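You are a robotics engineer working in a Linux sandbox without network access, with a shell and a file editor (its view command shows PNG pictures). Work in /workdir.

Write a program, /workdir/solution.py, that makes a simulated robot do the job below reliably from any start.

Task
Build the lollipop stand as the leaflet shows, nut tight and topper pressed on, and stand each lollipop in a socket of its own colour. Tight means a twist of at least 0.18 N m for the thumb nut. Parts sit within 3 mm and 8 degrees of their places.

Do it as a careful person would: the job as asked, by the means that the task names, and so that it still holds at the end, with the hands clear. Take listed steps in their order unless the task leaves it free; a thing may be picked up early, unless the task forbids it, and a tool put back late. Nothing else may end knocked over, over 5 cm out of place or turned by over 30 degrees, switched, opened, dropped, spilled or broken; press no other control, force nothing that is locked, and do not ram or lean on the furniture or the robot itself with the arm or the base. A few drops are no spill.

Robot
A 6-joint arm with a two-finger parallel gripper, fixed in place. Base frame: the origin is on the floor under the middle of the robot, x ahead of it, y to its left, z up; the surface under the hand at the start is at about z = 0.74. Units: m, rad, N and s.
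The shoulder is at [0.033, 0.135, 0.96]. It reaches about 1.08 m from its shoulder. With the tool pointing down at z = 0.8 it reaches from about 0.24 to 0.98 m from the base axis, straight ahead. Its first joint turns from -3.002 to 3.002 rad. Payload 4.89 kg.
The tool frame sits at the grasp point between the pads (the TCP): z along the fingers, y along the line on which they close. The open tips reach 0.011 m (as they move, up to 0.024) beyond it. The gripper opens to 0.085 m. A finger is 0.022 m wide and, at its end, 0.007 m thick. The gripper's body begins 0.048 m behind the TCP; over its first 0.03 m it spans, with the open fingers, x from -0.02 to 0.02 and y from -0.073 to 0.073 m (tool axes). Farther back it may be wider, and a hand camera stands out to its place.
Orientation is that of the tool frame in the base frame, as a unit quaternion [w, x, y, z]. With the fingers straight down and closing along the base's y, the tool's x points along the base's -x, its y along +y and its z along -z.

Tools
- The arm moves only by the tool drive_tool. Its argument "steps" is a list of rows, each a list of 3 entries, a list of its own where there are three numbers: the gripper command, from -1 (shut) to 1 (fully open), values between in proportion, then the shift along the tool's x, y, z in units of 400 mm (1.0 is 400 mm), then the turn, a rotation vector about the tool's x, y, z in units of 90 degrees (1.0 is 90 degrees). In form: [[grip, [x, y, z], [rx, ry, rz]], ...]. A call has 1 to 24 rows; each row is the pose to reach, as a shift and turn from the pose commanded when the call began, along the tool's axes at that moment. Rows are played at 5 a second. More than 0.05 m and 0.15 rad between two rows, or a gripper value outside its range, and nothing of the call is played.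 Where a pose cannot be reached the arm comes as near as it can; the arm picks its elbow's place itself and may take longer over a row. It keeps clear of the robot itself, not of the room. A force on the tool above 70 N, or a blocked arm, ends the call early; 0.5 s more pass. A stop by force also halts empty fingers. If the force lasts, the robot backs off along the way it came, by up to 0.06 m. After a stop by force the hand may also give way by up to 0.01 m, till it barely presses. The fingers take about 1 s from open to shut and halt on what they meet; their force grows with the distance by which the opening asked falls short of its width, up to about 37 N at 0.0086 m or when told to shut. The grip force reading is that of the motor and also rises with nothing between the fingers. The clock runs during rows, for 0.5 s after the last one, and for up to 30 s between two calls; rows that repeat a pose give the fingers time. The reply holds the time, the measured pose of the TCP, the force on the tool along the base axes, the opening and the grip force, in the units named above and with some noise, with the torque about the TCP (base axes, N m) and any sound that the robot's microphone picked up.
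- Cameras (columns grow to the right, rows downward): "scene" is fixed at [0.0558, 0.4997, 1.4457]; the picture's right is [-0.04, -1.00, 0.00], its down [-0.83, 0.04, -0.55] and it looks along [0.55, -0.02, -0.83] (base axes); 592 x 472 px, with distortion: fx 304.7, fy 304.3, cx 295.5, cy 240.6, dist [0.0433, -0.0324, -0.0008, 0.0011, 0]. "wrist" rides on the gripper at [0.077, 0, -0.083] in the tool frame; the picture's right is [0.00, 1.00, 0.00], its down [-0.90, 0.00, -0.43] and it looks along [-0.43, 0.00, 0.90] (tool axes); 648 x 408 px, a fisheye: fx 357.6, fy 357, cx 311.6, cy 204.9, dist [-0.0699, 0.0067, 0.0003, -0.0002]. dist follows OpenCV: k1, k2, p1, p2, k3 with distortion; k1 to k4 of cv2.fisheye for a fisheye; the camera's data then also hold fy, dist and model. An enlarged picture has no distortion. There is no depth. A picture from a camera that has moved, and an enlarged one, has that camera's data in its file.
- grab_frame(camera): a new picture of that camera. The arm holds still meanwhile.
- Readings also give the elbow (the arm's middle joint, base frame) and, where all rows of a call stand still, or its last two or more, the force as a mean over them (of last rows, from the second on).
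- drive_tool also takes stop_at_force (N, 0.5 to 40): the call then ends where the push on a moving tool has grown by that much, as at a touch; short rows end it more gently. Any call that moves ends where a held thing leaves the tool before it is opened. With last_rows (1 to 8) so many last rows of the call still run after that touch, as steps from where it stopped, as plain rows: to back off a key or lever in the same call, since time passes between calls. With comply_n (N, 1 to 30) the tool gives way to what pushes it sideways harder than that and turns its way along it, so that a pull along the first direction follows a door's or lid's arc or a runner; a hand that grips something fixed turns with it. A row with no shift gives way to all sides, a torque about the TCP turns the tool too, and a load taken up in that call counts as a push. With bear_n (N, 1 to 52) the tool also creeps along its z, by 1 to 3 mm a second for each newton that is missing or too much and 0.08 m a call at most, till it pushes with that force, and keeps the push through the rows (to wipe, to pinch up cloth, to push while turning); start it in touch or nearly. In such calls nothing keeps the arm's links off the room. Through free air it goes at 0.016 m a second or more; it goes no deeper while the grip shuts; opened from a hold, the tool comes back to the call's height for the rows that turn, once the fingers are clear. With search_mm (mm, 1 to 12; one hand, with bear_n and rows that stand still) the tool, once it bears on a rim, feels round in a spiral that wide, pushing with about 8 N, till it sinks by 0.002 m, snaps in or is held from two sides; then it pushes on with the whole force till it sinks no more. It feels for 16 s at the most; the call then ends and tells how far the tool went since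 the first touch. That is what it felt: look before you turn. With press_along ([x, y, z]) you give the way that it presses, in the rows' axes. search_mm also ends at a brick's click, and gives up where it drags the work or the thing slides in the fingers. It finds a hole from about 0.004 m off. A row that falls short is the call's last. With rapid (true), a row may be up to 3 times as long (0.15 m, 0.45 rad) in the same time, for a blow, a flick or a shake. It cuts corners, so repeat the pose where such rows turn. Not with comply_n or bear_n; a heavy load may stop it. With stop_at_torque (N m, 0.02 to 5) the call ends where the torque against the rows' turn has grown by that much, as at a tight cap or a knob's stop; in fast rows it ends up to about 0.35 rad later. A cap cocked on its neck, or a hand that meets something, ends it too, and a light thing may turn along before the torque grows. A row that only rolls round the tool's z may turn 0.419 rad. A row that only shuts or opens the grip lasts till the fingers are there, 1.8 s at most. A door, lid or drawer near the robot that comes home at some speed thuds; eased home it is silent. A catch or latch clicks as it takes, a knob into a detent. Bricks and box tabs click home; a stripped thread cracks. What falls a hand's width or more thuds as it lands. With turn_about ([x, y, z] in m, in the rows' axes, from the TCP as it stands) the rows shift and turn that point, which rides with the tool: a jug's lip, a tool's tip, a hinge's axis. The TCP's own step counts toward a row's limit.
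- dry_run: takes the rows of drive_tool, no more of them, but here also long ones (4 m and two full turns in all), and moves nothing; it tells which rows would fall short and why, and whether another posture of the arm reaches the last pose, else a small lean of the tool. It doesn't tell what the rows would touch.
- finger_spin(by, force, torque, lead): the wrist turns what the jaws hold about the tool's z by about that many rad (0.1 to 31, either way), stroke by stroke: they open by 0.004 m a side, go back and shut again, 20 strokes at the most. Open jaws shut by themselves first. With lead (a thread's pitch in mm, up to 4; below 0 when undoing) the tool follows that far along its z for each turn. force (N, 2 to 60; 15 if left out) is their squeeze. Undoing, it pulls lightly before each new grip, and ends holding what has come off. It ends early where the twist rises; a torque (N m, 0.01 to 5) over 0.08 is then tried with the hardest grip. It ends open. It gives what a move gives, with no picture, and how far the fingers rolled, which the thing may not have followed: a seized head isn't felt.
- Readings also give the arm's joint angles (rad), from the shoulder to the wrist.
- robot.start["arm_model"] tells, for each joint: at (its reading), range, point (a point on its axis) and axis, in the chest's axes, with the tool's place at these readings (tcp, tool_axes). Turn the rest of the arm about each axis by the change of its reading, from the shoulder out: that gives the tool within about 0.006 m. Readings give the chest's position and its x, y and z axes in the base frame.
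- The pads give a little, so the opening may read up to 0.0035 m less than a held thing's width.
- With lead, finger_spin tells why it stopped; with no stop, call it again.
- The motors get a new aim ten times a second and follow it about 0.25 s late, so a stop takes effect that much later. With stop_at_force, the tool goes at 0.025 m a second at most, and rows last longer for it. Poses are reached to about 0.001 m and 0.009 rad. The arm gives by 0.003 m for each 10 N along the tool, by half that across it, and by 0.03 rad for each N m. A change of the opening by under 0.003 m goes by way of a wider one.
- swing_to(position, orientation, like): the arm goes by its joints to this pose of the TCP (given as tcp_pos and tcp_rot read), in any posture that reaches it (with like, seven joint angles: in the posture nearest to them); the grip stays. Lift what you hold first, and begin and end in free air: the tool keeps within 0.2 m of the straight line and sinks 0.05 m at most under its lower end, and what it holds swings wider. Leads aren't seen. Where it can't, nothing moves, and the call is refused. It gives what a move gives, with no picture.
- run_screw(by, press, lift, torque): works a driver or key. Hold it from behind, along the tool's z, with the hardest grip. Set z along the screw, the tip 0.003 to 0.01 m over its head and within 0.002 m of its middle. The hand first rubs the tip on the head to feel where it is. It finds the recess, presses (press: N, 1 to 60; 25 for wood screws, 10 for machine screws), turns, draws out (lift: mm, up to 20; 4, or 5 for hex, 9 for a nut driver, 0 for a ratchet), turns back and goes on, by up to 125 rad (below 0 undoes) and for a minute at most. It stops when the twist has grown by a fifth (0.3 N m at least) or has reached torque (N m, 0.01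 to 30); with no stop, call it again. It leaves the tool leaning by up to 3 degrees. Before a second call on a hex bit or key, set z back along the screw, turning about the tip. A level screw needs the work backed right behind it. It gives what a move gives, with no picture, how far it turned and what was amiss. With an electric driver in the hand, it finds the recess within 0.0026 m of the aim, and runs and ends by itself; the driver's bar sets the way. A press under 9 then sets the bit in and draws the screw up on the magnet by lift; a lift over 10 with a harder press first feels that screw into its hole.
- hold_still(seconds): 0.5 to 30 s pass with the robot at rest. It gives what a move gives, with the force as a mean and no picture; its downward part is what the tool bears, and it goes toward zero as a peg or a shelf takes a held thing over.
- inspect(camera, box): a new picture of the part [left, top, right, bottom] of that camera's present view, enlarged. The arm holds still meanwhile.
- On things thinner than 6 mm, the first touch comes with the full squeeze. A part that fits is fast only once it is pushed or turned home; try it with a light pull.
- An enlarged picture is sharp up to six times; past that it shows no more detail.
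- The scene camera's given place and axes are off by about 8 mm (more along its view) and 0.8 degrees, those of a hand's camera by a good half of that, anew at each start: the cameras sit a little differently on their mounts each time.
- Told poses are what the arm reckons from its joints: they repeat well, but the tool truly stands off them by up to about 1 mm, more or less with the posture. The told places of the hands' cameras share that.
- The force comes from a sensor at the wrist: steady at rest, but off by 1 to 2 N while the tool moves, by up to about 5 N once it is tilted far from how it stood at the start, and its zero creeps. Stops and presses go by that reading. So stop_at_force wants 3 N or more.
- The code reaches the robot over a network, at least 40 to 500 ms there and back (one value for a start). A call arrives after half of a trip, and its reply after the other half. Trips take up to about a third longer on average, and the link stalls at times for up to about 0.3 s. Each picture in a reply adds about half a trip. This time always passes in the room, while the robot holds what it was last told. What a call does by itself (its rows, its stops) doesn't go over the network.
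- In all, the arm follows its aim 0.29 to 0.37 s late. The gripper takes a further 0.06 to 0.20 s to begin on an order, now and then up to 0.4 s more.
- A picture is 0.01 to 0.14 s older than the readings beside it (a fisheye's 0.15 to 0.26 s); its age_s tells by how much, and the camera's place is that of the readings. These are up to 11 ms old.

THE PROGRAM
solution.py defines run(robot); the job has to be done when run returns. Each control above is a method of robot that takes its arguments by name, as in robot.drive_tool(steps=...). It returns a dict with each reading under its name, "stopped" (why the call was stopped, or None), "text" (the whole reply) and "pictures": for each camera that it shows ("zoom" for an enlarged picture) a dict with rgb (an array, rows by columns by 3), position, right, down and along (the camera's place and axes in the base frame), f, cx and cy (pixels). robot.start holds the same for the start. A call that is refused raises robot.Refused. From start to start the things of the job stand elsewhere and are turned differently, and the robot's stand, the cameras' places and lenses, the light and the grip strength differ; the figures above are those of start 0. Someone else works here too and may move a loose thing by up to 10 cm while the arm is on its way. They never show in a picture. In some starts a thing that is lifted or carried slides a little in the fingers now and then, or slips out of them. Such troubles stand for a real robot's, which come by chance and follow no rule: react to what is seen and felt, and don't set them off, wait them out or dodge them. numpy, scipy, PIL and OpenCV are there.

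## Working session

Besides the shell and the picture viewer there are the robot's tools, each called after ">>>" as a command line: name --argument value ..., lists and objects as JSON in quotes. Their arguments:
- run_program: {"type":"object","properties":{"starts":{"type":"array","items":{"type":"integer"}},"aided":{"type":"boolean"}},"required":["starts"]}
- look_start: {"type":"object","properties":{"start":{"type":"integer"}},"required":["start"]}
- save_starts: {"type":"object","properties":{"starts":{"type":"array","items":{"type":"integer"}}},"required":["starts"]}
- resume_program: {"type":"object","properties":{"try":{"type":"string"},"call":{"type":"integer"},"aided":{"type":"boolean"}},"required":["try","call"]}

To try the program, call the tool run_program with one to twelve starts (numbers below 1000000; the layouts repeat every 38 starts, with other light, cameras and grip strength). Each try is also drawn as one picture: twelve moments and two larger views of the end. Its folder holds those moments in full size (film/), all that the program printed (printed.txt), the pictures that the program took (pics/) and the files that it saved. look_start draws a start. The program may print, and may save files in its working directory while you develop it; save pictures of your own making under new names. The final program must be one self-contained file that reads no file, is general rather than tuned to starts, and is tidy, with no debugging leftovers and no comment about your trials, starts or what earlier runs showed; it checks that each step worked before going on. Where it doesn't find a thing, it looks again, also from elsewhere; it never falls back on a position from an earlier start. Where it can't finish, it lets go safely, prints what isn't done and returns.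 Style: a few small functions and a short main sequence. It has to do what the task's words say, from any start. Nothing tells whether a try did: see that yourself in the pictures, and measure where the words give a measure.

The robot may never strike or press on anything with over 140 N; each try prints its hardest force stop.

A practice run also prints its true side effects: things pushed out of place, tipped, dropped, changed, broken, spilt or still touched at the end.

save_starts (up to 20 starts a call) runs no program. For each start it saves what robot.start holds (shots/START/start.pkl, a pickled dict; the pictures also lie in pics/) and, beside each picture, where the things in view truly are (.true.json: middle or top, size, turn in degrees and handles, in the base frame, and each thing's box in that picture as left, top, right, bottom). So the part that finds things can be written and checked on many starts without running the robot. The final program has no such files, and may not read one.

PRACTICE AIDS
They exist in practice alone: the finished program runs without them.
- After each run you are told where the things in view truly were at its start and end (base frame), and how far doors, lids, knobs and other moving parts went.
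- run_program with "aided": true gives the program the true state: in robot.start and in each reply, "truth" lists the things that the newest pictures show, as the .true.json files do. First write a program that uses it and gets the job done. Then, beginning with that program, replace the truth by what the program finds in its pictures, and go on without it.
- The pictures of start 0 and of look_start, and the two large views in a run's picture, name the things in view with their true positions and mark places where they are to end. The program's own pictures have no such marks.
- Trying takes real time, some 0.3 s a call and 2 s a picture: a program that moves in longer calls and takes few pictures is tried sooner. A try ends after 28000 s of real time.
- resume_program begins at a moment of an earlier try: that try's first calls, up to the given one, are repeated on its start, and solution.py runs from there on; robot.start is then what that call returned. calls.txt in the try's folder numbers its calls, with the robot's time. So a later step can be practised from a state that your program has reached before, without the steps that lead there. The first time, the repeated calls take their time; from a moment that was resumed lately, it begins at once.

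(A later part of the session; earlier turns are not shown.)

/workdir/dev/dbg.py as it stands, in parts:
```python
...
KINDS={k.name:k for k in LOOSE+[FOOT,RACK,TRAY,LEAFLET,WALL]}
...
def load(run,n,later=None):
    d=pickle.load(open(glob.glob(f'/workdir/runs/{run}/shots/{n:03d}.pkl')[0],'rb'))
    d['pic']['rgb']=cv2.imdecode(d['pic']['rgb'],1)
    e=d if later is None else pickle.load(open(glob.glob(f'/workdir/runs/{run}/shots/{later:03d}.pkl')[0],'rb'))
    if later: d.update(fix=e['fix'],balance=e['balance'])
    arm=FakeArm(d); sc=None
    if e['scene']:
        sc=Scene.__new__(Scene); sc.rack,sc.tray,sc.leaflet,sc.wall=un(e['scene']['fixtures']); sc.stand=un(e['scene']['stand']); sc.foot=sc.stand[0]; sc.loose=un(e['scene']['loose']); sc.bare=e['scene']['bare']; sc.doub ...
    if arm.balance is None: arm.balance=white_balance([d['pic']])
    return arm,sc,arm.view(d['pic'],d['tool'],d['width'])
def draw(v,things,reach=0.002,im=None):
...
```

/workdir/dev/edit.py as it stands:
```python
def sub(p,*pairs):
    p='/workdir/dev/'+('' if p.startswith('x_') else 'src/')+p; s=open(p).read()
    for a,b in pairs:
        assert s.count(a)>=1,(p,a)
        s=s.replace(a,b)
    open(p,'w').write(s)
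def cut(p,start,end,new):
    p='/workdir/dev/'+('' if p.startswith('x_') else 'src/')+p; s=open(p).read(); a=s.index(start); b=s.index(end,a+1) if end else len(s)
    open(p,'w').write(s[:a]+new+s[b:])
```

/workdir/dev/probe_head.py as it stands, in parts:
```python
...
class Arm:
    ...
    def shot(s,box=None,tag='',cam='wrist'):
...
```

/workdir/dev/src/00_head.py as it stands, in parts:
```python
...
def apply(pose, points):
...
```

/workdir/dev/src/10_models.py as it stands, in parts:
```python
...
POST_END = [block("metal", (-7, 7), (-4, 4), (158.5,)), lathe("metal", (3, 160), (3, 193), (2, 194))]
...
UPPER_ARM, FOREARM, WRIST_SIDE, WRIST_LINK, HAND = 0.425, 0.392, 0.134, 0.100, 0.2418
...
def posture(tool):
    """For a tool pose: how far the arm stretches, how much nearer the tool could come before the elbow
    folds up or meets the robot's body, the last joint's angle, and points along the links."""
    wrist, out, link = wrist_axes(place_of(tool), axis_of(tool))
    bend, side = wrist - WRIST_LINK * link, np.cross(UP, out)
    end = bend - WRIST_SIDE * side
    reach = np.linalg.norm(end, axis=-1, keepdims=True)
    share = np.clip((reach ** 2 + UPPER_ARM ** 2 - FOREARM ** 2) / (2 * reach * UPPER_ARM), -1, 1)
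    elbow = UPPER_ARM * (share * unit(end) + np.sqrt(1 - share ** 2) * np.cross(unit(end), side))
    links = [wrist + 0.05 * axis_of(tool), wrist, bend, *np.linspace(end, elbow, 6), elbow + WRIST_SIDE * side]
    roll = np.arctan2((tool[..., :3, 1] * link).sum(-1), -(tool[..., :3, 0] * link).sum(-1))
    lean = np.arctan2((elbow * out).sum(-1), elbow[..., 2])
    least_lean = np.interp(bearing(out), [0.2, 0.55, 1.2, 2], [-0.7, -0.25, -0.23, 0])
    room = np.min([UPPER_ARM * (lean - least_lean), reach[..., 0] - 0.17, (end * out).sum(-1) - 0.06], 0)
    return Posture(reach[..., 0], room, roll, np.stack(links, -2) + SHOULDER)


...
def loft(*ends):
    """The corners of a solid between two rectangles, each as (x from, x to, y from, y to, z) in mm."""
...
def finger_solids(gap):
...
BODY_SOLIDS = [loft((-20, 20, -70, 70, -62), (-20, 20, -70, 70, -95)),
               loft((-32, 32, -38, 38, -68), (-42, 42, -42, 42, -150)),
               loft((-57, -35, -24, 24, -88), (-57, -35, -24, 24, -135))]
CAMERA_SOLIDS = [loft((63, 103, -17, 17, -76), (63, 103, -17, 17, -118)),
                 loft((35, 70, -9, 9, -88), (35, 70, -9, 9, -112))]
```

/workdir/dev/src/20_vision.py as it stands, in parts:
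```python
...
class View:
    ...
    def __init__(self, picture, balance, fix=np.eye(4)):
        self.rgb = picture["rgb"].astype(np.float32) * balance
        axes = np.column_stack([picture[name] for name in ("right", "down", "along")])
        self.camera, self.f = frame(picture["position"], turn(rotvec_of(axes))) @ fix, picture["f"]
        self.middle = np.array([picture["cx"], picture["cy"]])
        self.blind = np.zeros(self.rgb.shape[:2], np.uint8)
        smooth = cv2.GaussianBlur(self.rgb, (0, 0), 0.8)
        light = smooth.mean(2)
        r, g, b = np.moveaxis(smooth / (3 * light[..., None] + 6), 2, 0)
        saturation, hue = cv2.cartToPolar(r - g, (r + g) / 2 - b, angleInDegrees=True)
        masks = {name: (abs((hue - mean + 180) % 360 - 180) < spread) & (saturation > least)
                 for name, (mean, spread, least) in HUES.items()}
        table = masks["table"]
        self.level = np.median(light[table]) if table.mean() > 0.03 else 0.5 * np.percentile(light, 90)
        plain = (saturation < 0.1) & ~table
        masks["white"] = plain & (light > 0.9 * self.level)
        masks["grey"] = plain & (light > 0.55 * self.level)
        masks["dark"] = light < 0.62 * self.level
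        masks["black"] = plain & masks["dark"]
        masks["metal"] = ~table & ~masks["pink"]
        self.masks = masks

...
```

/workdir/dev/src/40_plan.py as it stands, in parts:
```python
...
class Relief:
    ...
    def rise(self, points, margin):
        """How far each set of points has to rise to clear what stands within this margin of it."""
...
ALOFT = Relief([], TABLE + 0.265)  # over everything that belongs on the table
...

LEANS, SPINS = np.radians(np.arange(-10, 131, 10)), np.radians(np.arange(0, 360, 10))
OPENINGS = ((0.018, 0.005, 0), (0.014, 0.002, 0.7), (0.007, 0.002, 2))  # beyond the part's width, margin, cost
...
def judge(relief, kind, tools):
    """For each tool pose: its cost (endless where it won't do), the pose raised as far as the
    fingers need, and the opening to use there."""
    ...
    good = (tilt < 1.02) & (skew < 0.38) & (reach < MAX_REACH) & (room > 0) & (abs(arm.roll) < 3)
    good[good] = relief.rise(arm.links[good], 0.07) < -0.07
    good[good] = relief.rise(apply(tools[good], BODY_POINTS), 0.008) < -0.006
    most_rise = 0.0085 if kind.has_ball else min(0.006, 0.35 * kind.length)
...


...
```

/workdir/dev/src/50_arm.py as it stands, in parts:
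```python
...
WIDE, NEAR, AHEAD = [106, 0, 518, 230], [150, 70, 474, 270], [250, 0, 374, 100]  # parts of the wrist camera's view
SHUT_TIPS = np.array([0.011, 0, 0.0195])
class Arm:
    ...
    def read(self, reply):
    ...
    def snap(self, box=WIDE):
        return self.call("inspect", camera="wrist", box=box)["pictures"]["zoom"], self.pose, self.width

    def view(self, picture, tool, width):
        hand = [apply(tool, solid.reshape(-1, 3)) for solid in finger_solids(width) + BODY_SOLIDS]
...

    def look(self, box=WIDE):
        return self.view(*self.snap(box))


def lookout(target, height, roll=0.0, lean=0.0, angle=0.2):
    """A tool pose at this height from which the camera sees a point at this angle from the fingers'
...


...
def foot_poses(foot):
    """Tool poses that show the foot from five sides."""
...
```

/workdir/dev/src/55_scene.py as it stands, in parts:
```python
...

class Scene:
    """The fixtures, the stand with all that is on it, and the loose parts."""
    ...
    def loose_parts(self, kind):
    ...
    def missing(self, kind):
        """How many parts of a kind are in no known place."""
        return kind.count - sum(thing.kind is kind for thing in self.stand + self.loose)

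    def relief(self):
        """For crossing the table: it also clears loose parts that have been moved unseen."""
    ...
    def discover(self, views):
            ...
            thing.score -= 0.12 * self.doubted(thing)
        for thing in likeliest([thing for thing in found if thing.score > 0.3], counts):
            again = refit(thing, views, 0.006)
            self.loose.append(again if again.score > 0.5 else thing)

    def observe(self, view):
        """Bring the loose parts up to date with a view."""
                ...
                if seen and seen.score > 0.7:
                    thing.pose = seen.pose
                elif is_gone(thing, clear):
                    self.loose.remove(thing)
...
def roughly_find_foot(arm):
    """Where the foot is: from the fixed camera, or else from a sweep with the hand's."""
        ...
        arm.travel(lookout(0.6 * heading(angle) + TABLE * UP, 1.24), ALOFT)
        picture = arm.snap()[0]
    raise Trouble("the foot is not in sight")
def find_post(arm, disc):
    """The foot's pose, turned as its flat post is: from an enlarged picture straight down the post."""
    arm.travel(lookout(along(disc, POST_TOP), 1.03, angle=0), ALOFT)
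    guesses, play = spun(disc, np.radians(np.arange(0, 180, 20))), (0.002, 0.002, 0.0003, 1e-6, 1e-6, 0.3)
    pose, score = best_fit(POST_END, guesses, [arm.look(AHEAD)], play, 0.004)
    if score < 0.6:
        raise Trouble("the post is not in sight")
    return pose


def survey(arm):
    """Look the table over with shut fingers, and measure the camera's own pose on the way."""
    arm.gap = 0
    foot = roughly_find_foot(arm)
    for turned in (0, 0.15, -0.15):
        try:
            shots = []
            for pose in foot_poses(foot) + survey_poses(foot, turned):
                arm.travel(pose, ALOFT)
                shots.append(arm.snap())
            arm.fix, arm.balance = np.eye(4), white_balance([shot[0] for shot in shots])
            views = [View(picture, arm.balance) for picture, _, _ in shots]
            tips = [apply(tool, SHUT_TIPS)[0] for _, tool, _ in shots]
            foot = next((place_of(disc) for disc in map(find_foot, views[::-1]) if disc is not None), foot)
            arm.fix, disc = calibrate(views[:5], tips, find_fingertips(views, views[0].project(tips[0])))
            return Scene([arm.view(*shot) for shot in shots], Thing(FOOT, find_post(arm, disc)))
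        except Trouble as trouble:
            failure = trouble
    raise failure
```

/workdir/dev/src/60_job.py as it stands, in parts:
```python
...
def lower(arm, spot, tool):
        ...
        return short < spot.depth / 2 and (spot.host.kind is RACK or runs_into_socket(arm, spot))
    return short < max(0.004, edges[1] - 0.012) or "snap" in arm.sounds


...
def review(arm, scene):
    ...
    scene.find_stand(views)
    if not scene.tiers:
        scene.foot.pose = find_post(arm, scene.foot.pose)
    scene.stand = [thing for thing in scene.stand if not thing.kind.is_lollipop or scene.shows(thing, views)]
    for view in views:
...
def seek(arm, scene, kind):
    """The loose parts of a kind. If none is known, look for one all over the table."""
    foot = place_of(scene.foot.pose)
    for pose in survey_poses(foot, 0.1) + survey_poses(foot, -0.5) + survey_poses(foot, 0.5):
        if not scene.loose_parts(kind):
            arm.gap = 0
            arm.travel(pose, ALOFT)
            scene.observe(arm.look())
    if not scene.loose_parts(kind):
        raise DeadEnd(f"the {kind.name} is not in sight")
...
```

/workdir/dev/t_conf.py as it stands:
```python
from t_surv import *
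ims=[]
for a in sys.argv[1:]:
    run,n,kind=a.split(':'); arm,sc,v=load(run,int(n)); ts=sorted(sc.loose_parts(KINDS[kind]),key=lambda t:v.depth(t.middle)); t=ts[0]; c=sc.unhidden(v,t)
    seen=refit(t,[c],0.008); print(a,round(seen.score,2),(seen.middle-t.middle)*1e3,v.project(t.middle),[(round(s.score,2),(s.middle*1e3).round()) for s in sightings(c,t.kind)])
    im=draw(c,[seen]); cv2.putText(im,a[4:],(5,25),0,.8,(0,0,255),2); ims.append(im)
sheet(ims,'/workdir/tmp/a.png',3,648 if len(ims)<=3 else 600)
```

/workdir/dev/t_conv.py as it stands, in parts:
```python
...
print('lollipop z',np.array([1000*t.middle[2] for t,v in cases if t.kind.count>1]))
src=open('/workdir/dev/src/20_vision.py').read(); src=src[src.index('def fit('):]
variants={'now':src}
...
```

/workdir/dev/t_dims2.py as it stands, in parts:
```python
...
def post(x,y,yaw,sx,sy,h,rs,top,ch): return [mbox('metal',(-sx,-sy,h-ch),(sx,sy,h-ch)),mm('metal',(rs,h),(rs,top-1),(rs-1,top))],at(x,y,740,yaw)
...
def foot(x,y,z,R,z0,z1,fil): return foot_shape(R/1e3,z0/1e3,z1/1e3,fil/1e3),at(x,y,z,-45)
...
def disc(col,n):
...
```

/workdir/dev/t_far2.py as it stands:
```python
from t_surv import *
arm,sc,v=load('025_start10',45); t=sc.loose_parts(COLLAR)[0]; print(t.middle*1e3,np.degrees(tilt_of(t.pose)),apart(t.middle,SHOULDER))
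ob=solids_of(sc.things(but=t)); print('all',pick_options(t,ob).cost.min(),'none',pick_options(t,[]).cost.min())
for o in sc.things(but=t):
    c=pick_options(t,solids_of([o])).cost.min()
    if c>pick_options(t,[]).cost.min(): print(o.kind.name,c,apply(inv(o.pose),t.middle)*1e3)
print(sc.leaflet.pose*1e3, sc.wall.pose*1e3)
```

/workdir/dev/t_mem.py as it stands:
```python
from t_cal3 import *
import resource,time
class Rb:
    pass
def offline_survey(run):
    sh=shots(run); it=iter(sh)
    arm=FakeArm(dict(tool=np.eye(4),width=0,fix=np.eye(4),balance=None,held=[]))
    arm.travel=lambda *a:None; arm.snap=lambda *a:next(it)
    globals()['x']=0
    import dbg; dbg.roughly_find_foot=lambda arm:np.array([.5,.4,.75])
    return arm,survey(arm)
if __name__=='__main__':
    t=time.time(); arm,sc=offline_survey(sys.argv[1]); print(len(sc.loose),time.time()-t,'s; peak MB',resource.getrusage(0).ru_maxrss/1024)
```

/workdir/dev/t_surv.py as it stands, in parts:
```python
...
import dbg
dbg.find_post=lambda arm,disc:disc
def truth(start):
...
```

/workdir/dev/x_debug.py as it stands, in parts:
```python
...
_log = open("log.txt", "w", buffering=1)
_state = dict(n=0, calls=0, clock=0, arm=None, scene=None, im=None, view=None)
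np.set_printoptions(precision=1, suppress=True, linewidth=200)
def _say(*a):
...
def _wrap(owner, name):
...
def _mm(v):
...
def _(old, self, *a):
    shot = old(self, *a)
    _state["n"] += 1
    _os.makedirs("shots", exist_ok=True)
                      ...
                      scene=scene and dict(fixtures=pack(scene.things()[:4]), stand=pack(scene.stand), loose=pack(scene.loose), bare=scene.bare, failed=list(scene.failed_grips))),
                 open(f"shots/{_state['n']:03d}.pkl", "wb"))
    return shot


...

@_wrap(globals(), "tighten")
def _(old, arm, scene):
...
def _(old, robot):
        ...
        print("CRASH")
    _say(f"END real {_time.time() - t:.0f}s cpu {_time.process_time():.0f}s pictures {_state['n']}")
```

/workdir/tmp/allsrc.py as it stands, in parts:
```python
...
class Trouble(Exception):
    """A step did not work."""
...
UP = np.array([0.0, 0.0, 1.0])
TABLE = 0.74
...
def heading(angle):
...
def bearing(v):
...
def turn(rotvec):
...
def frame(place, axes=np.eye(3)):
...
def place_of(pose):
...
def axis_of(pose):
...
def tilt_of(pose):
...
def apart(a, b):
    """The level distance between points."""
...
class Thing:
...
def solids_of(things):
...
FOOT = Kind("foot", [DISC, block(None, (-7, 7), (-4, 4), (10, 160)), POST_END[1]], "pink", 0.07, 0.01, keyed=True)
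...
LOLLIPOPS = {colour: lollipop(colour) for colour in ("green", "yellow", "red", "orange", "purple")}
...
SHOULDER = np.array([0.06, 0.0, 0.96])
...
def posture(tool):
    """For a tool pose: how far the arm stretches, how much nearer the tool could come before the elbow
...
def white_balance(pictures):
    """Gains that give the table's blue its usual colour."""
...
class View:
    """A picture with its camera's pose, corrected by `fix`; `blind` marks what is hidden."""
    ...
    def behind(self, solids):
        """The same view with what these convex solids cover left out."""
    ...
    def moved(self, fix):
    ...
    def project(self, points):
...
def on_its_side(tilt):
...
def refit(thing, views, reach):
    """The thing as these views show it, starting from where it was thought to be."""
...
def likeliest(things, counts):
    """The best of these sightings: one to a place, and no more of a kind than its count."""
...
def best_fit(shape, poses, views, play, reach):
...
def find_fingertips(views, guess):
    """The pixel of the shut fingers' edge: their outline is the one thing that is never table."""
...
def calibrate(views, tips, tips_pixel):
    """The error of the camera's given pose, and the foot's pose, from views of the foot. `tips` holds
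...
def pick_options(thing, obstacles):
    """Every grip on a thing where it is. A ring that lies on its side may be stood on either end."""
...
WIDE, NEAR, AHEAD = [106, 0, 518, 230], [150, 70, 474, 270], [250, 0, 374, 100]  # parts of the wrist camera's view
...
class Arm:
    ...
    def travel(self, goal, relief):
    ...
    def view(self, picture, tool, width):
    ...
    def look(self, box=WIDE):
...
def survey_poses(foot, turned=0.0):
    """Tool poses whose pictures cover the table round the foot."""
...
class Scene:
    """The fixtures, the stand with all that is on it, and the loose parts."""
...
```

```bash
cd /workdir/dev; cat >> t_far2.py <<'E'
g=pick_options(t,[]); ok=g.cost<np.inf
for tool,c in zip(g.tool[ok],g.cost[ok]):
    L=posture(tool).links; print(f'cost {c:.1f} tilt {180-np.degrees(tilt_of(tool)):.0f} reach {posture(tool).reach:.3f}',' '.join(f'{apart(p,sc.foot.middle)*1e3:.0f}/{p[2]*1e3:.0f}' for p in L))
E
python t_far2.py | tail -12; python - <<'E'
import pickle
d=pickle.load(open('/workdir/shots/10/start.pkl','rb')); print(d['arm_model'])
E
```

```text
 [-740.   672.6   -0.   466.7]
 [  -0.    -0.  1000.   740. ]
 [   0.     0.     0.  1000. ]] [[ 706.4  707.8   -0.   813. ]
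 [-707.8  706.4   -0.1  466.7]
 [  -0.     0.1 1000.   740. ]
 [   0.     0.     0.  1000. ]]
cost 2.2 tilt 40 reach 0.804 367/914 346/952 284/889 218/889 147/911 82/932 59/953 107/974 176/995 253/995
cost 1.8 tilt 40 reach 0.795 352/914 326/952 264/888 204/888 132/913 64/939 44/965 103/990 174/1016 242/1016
cost 1.6 tilt 40 reach 0.790 341/914 311/952 247/888 195/888 123/915 51/943 31/970 101/998 173/1025 230/1025
cost 1.6 tilt 40 reach 0.790 335/914 303/952 235/889 194/889 121/917 47/944 26/972 100/999 173/1027 218/1027
cost 1.8 tilt 40 reach 0.794 334/914 302/952 230/892 200/892 126/918 54/944 30/969 99/995 173/1020 207/1020
cost 2.2 tilt 40 reach 0.802 339/914 309/952 231/898 211/898 137/919 67/940 39/962 100/983 172/1004 196/1004
{'at': [0.57893, 0.17663, 0.0, 1.6448, 1.82439, 1.56888, 0.58364], 'range': [[-2.96706, 2.96706], [-1.65806, 1.95477], [0.0, 0.0], [0.03491, 2.86234], [-1.15192, 4.76475], [-2.96706, 2.96706], [-3.05433, 3.05433]], 'point': [[0.06, 0.0, 0.0], [-0.0155, 0.1155, 0.0], [-0.0155, 0.1155, 0.0], [0.1187, 0.0467, 0.4184], [0.4365, 0.2545, 0.3212], [0.3671, 0.3608, 0.3212], [0.4509, 0.4159, 0.2215]], 'axis': [[0.0, 0.0, 1.0], [-0.5472, 0.837, 0.0], [0.0, 0.0, 0.0], [-0.5472, 0.837, 0.0], [0.5472, -0.837, 0.0], [-0.837, -0.5472, -0.003], [0.0015, 0.0033, -1.0]], 'slides': [False, False, False, False, False, False, False], 'tcp': [0.4511, 0.4163, 0.0794], 'tool_axes': [[-1.0, 0.0047, -0.0015], [0.0047, 1.0, 0.0033], [0.0015, 0.0033, -1.0]]}
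```

View /workdir/runs/025_start10/film.png

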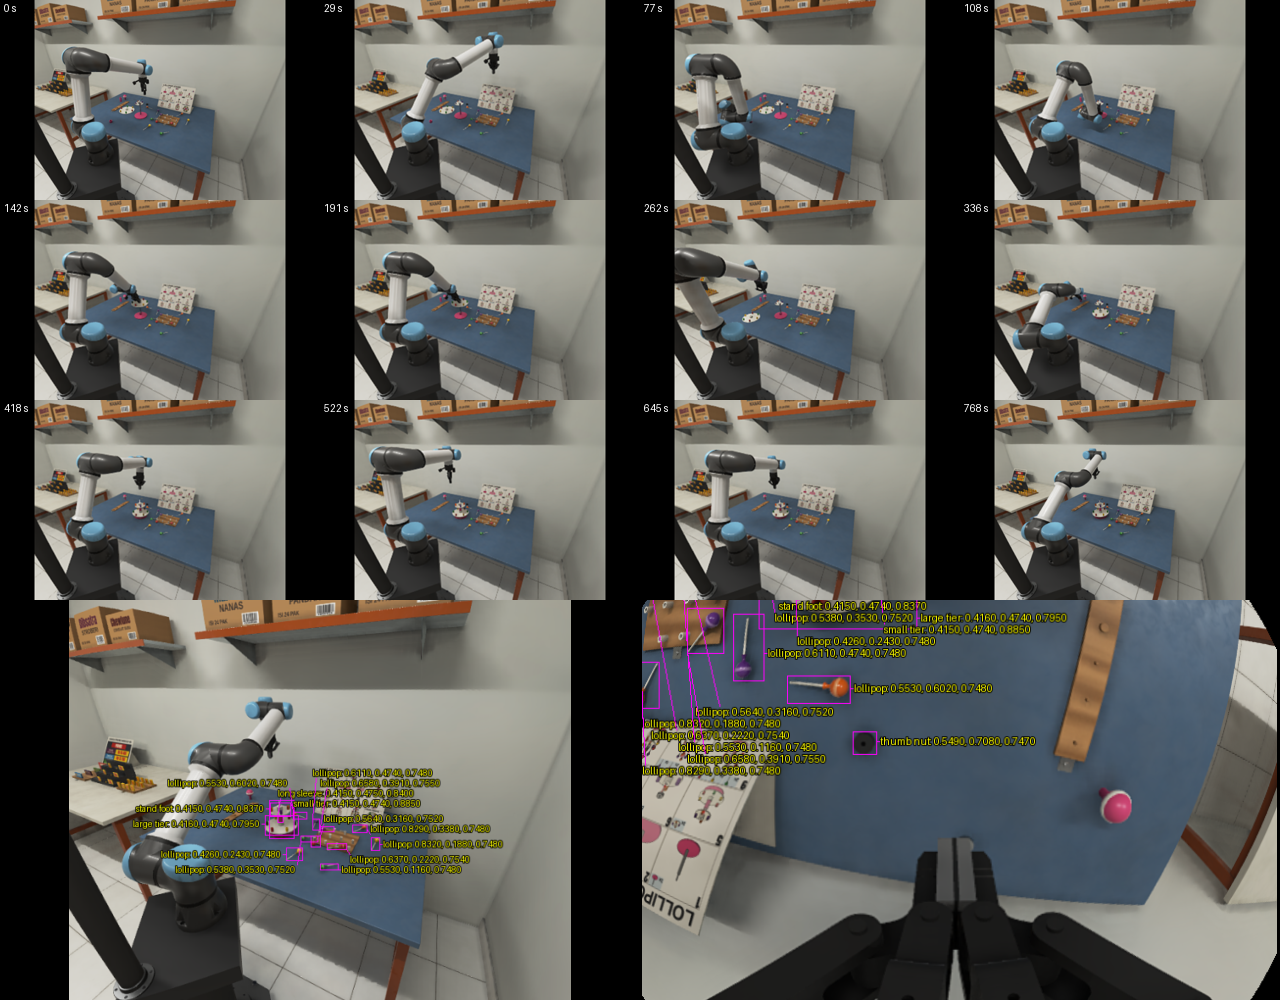

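```bash
cd /workdir/dev; python - <<'E'
from edit import *
sub('40_plan.py',("LEANS, SPINS = np.radians(np.arange(-10, 131, 10)), np.radians(np.arange(0, 360, 10))","LEANS, SPINS = np.radians([45, *range(-10, 131, 10)]), np.radians(np.arange(0, 360, 10))"))
E
python t_far2.py | sed -n '2,4p;12,40p'
cat > t_far3.py <<'E'
from t_surv import *
for s in range(38):
    T=truth(s); f=[t for t in T if t['name']=='stand foot'][0]; foot=Thing(FOOT,frame([*f['centre'][:2],TABLE],turn(np.radians(f['yaw'])*UP)))
    sc=Scene.__new__(Scene); sc.foot=foot; out=''
    for t in T:
        if t is f: continue
        c=np.array(t['centre'])
        if apart(c,SHOULDER)<0.85: continue
        if t['name']=='lollipop':
            k=LOLLIPOPS['orange']; ths=[Thing(k,frame(c*[1,1,0]+(TABLE+.0132)*UP+.034*heading(y),turn(y*UP)@turn([0,1.434,0]))@frame(-k.middle*UP)) for y in np.arange(4)*np.pi/2]
        else:
            k=KINDS[t['name']]; tilt,h=min(k.rests,key=lambda r:abs(r[0]-np.radians(t['tilt'])))
            ths=[Thing(k,frame(c*[1,1,0]+(TABLE+h)*UP,turn(y*UP)@turn([0,tilt,0]))@frame(-k.middle*UP)) for y in (np.arange(4)*np.pi/4 if on_its_side(tilt) else [0])]
        now=[pick_options(x,solids_of([foot])).cost.min() for x in ths]
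        if max(now)>6: out+=f" | {t['name']} r={apart(c,SHOULDER):.2f} yaw {t['yaw']} {np.array(now)}"
    if out: print(s,out)
E
python t_far3.py
```

```text
all inf none 1.572604988157836
foot inf [[382.5 265.    1.7]]
long sleeve 1.5800535302276106 [[382.5 265.  -68.3]]
 [   0.     0.     0.  1000. ]]
cost 2.2 tilt 45 reach 0.797 358/901 337/937 280/868 211/868 142/895 81/921 63/948 111/974 177/1001 256/1001
cost 1.7 tilt 45 reach 0.787 341/901 313/937 257/866 194/866 125/897 60/927 47/958 106/989 175/1019 243/1019
cost 1.6 tilt 45 reach 0.782 329/901 296/937 238/866 185/866 114/899 45/931 35/963 103/996 174/1028 230/1028
cost 1.6 tilt 45 reach 0.782 322/901 287/937 225/868 183/868 112/900 41/932 31/965 102/997 173/1030 217/1030
cost 1.7 tilt 45 reach 0.786 321/901 286/937 218/871 190/871 119/902 51/932 37/963 103/994 174/1024 204/1024
cost 2.1 tilt 45 reach 0.795 327/902 294/937 219/876 204/876 132/903 67/930 47/957 104/984 174/1010 193/1010
cost 2.8 tilt 45 reach 0.808 338/902 309/937 228/884 222/884 149/904 84/923 58/943 106/962 175/981 183/981
cost 2.2 tilt 40 reach 0.804 367/914 346/952 284/889 218/889 147/911 82/932 59/953 107/974 176/995 253/995
cost 1.8 tilt 40 reach 0.795 352/914 326/952 264/888 204/888 132/913 64/939 44/965 103/990 174/1016 242/1016
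cost 1.6 tilt 40 reach 0.790 341/914 311/952 247/888 195/888 123/915 51/943 31/970 101/998 173/1025 230/1025
cost 1.6 tilt 40 reach 0.790 335/914 303/952 235/889 194/889 121/917 47/944 26/972 100/999 173/1027 218/1027
cost 1.8 tilt 40 reach 0.794 334/914 302/952 230/892 200/892 126/918 54/944 30/969 99/995 173/1020 207/1020
cost 2.2 tilt 40 reach 0.802 339/914 309/952 231/898 211/898 137/919 67/940 39/962 100/983 172/1004 196/1004
3  | long sleeve r=0.99 yaw 78.0 [inf 1.9 1.9 inf]
4  | lollipop r=1.03 yaw -79.0 [8.  3.2 4.4 inf]
```

```bash
cd /workdir/dev; python - <<'E'
from edit import *
sub('40_plan.py',("np.radians([45, *range(-10, 131, 10)])","np.radians(np.arange(-10, 131, 10))"),
("""    good[good] = relief.rise(arm.links[good], 0.07) < -0.07
""","""    for margin, cost in ((0.07, 3), (0.06, 4), (0.05, np.inf)):
        strain[good] += np.where(relief.rise(arm.links[good], margin) > -margin, cost, 0)
"""))
sub('10_models.py',("""    links = [wrist + 0.05 * axis_of(tool), wrist, bend, *np.linspace(end, elbow, 6), elbow + WRIST_SIDE * side]
""","""    forearm = np.linspace(end, elbow, 14) + 0.007 * side
    links = [wrist + 0.05 * axis_of(tool), wrist, *np.linspace(bend, end, 5), *forearm, elbow + WRIST_SIDE * side]
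"""))
sub('20_vision.py',("""        masks["dark"] = light < 0.62 * self.level
        masks["black"] = plain & masks["dark"]
""","""        masks["black"] = plain & (light < 0.62 * self.level)
        masks["dark"] = plain | (light < 0.62 * self.level)  # even where it glares
"""))
sub('55_scene.py',("""class Scene:""","""SURE = 0.75  # a sighting with a lower score gives way to a better one


class Scene:"""),
('''        """How many parts of a kind are in no known place."""
        return kind.count - sum(thing.kind is kind for thing in self.stand + self.loose)
''','''        """How many parts of a kind are in no place that is known for sure."""
        return kind.count - sum(thing.kind is kind and thing.score > SURE for thing in self.stand + self.loose)
'''),
("""        for thing in likeliest([thing for thing in found if thing.score > 0.3], counts):
            again = refit(thing, views, 0.006)
            self.loose.append(again if again.score > 0.5 else thing)
""","""        unsure = [thing for thing in self.loose if thing.score <= SURE]
        self.loose = [thing for thing in self.loose if thing.score > SURE]
        for thing in likeliest(unsure + [thing for thing in found if thing.score > 0.3], counts):
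            if thing not in unsure and (again := refit(thing, views, 0.006)).score > 0.5:
                thing.pose = again.pose
            self.loose.append(thing)
"""),
("""                    thing.pose = seen.pose
                elif is_gone""","""                    thing.pose, thing.score = seen.pose, max(thing.score, seen.score)
                elif is_gone"""),
("""            thing.pose = seen.pose
        else:""","""            thing.pose, thing.score = seen.pose, 1
        else:"""),
('''    """The foot's pose, turned as its flat post is: from an enlarged picture straight down the post."""''',
 '''    """The foot, turned as its flat post is: from an enlarged picture straight down the post."""'''),
("""    pose, score = best_fit(POST_END, guesses, [arm.look(AHEAD)], play, 0.004)
    if score < 0.6:
        raise Trouble("the post is not in sight")
    return pose
""","""    return Thing(FOOT, *best_fit(POST_END, guesses, [arm.look(AHEAD)], play, 0.004))
"""),
("""            return Scene([arm.view(*shot) for shot in shots], Thing(FOOT, find_post(arm, disc)))
""","""            if (found := find_post(arm, disc)).score <= SURE:
                raise Trouble("the post is not in sight")
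            return Scene([arm.view(*shot) for shot in shots], found)
"""))
sub('60_job.py',("""    if not scene.tiers:
        scene.foot.pose = find_post(arm, scene.foot.pose)
""","""    if len(scene.tiers) < 2 and (foot := find_post(arm, scene.foot.pose)).score > SURE:
        scene.foot.pose = foot.pose
"""),
("""    return short < max(0.004, edges[1] - 0.012) or "snap" in arm.sounds
""","""    last_edge = edges[1] if edges[1] > 0.001 else edges[0]
    return short < max(0.004, last_edge - 0.015) or "snap" in arm.sounds
"""),
('''    """The loose parts of a kind. If none is known, look for one all over the table."""
    foot = place_of(scene.foot.pose)
    for pose in survey_poses(foot, 0.1) + survey_poses(foot, -0.5) + survey_poses(foot, 0.5):
        if not scene.loose_parts(kind):
            arm.gap = 0
            arm.travel(pose, ALOFT)
            scene.observe(arm.look())
''','''    """The loose parts of a kind. If none is known, or sightings have misled, look all over the table."""
    misled = any(doubt.kind is kind for doubt in scene.doubts)
    for turned, enough in ((0.1, misled * SURE), (-0.5, 0), (0.5, 0)):
        for pose in survey_poses(place_of(scene.foot.pose), turned):
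            if not any(thing.score > enough for thing in scene.loose_parts(kind)):
                arm.gap = 0
                arm.travel(pose, ALOFT)
                scene.observe(arm.look())
'''))
sub('x_debug.py',('''@_wrap(globals(), "tighten")''','''@_wrap(globals(), "find_post")
def _(old, arm, disc):
    r = old(arm, disc)
    _say(f"  #{_state['n']} post s {r.score:.2f}", _mm(place_of(r.pose) - place_of(disc)), "turned", ((np.degrees(bearing(r.pose[:3, 0]) - bearing(disc[:3, 0])) + 90) % 180 - 90).round(1))
    return r


@_wrap(globals(), "tighten")'''))
sub('t_surv.py'.replace('t_surv.py','x_debug.py'),("_state = dict(","_state = dict("))
E
sed -i 's/dbg.find_post=lambda arm,disc:disc/dbg.find_post=lambda arm,disc:Thing(FOOT,disc)/' t_surv.py
python t_far2.py | sed -n '2,5p'; python t_conf.py "025_start7:67:thumb nut" "025_start7:73:thumb nut" "025_start7:100:thumb nut"; python t_surv.py 025_start29 015_start0
```

```text
all inf none 1.5800535302276106
foot 9.237629500505253 [[382.5 265.    1.7]]
long sleeve 1.7625638613832568 [[382.5 265.  -68.3]]
small tier inf [[ 382.5  265.  -128.3]]
025_start7:67:thumb nut 0.76 [ 0.1  0.8 -0. ] [320.2 476.4] []
025_start7:73:thumb nut 0.75 [0.9 3.8 0. ] [318.6 477.4] []
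025_start7:100:thumb nut 1.0 [-0.   0.   0.2] [320.6 425.7] [(1.0, array([ 52., 936., 749.])), (0.86, array([ 53., 938., 746.]))]
025_start29 17 [] 
015_start0 17 [] 
```

```bash
cd /workdir/dev; python - <<'E'
from edit import *
sub('10_models.py',("""                 loft((35, 70, -9, 9, -88), (35, 70, -9, 9, -112))]
""",'''                 loft((35, 70, -9, 9, -88), (35, 70, -9, 9, -112))]


def hand_solids(tool, gap):
    """What the hand may hide from its camera."""
    return [apply(tool, solid.reshape(-1, 3)) for solid in finger_solids(gap) + BODY_SOLIDS]


'''))
cut('50_arm.py',"    def view(self, picture, tool, width):","def lookout(",'''    def look(self, box=WIDE):
        return View(self.snap(box), self.balance, self.fix).behind(hand_solids(self.pose, self.width))


''')
sub('50_arm.py',('["pictures"]["zoom"], self.pose, self.width','["pictures"]["zoom"]'))
cut('55_scene.py',"def survey(arm):",None,'''def survey(arm):
    """Look the table over with shut fingers, and measure the camera's own pose on the way."""
    arm.gap = 0
    spot = roughly_find_foot(arm)
    for turned in (0, 0.15, -0.15):
        try:
            pictures, tools = [], []
            for pose in foot_poses(spot) + survey_poses(spot, turned):
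                arm.travel(pose, ALOFT)
                pictures.append(arm.snap())
                tools.append(arm.pose)
            arm.balance = white_balance(pictures)
            views, tips = [View(picture, arm.balance) for picture in pictures], apply(np.array(tools), SHUT_TIPS)[:, 0]
            spot = next((place_of(disc) for disc in map(find_foot, views[::-1]) if disc is not None), spot)
            arm.fix, disc = calibrate(views[:5], tips, find_fingertips(views, views[0].project(tips[0])))
            if (foot := find_post(arm, disc)).score <= SURE:
                raise Trouble("the post is not in sight")
            return Scene([view.moved(arm.fix).behind(hand_solids(tool, 0)) for view, tool in zip(views, tools)], foot)
        except Trouble as trouble:
            failure = trouble
    raise failure
''')
sub('55_scene.py',("picture = arm.snap()[0]","picture = arm.snap()"))
sub('x_debug.py',("    shot = old(self, *a)\n","    shot = old(self, *a), self.pose, self.width\n"),("""                 open(f"shots/{_state['n']:03d}.pkl", "wb"))
    return shot
""","""                 open(f"shots/{_state['n']:03d}.pkl", "wb"))
    return shot[0]
"""),("pictures {_state['n']}","pictures {_state['n']} MB {__import__('resource').getrusage(0).ru_maxrss >> 10}"))
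E
python - <<'E'
s=open('/workdir/dev/dbg.py').read()
s=s.replace("arm.view(d['pic'],d['tool'],d['width'])","View(d['pic'],arm.balance,arm.fix).behind(hand_solids(d['tool'],d['width']))")
open('/workdir/dev/dbg.py','w').write(s)
s=open('/workdir/dev/t_mem.py').read()
s=s.replace("    arm.travel=lambda *a:None; arm.snap=lambda *a:next(it)\n","    arm.travel=lambda *a:None\n    def snap(*a):\n        p,arm.pose,arm.width=next(it); return p\n    arm.snap=snap\n")
s=s.replace("    import dbg;","    import dbg; dbg.find_post=lambda arm,disc:Thing(FOOT,disc);")
open('/workdir/dev/t_mem.py','w').write(s)
E
python t_mem.py 026_start10; grep -n "def apply" -A2 src/00_head.py; grep -h END ../runs/025_*/log.txt ../runs/023_start1/log.txt; ./build.sh dev/x_debug.py
```

```text
89:def apply(pose, points):
90-    return np.asarray(points) @ np.swapaxes(pose[..., :3, :3], -1, -2) + pose[..., None, :3, 3]
91-
[ 321  767.8] END real 749s cpu 59s pictures 111
[ 153  541.4] END real 607s cpu 35s pictures 46
[ 127  463.9] END real 564s cpu 31s pictures 37
[ 281  770.6] END real 816s cpu 62s pictures 103
[ 157  492.4] END real 561s cpu 34s pictures 48
[ 590 1475.2] END real 1631s cpu 108s pictures 156
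1937 solution.py
Traceback (most recent call last):
  File "/workdir/dev/t_mem.py", line 16, in <module>
    t=time.time(); arm,sc=offline_survey(sys.argv[1]); print(len(sc.loose),time.time()-t,'s; peak MB',resource.getrusage(0).ru_maxrss/1024)
                          ~~~~~~~~~~~~~~^^^^^^^^^^^^^
  File "/workdir/dev/t_mem.py", line 14, in offline_survey
    return arm,survey(arm)
               ~~~~~~^^^^^
  File "/workdir/tmp/allsrc.py", line 1326, in survey
    pictures.append(arm.snap())
                    ~~~~~~~~^^
  File "/workdir/dev/t_mem.py", line 10, in snap
    p,arm.pose,arm.width=next(it); return p
                         ~~~~^^^^
StopIteration
```

```bash
cd /workdir/dev; python - <<'E'
from edit import *
sub('55_scene.py',("""            views, tips = [View(picture, arm.balance) for picture in pictures], apply(np.array(tools), SHUT_TIPS)[:, 0]
""","""            views = [View(picture, arm.balance) for picture in pictures]
            tips = [apply(tool, SHUT_TIPS)[0] for tool in tools]
"""))
E
python t_mem.py 026_start10; ./build.sh dev/x_debug.py
```

```text
17 18.687502145767212 s; peak MB 295.55859375
1938 solution.py
```

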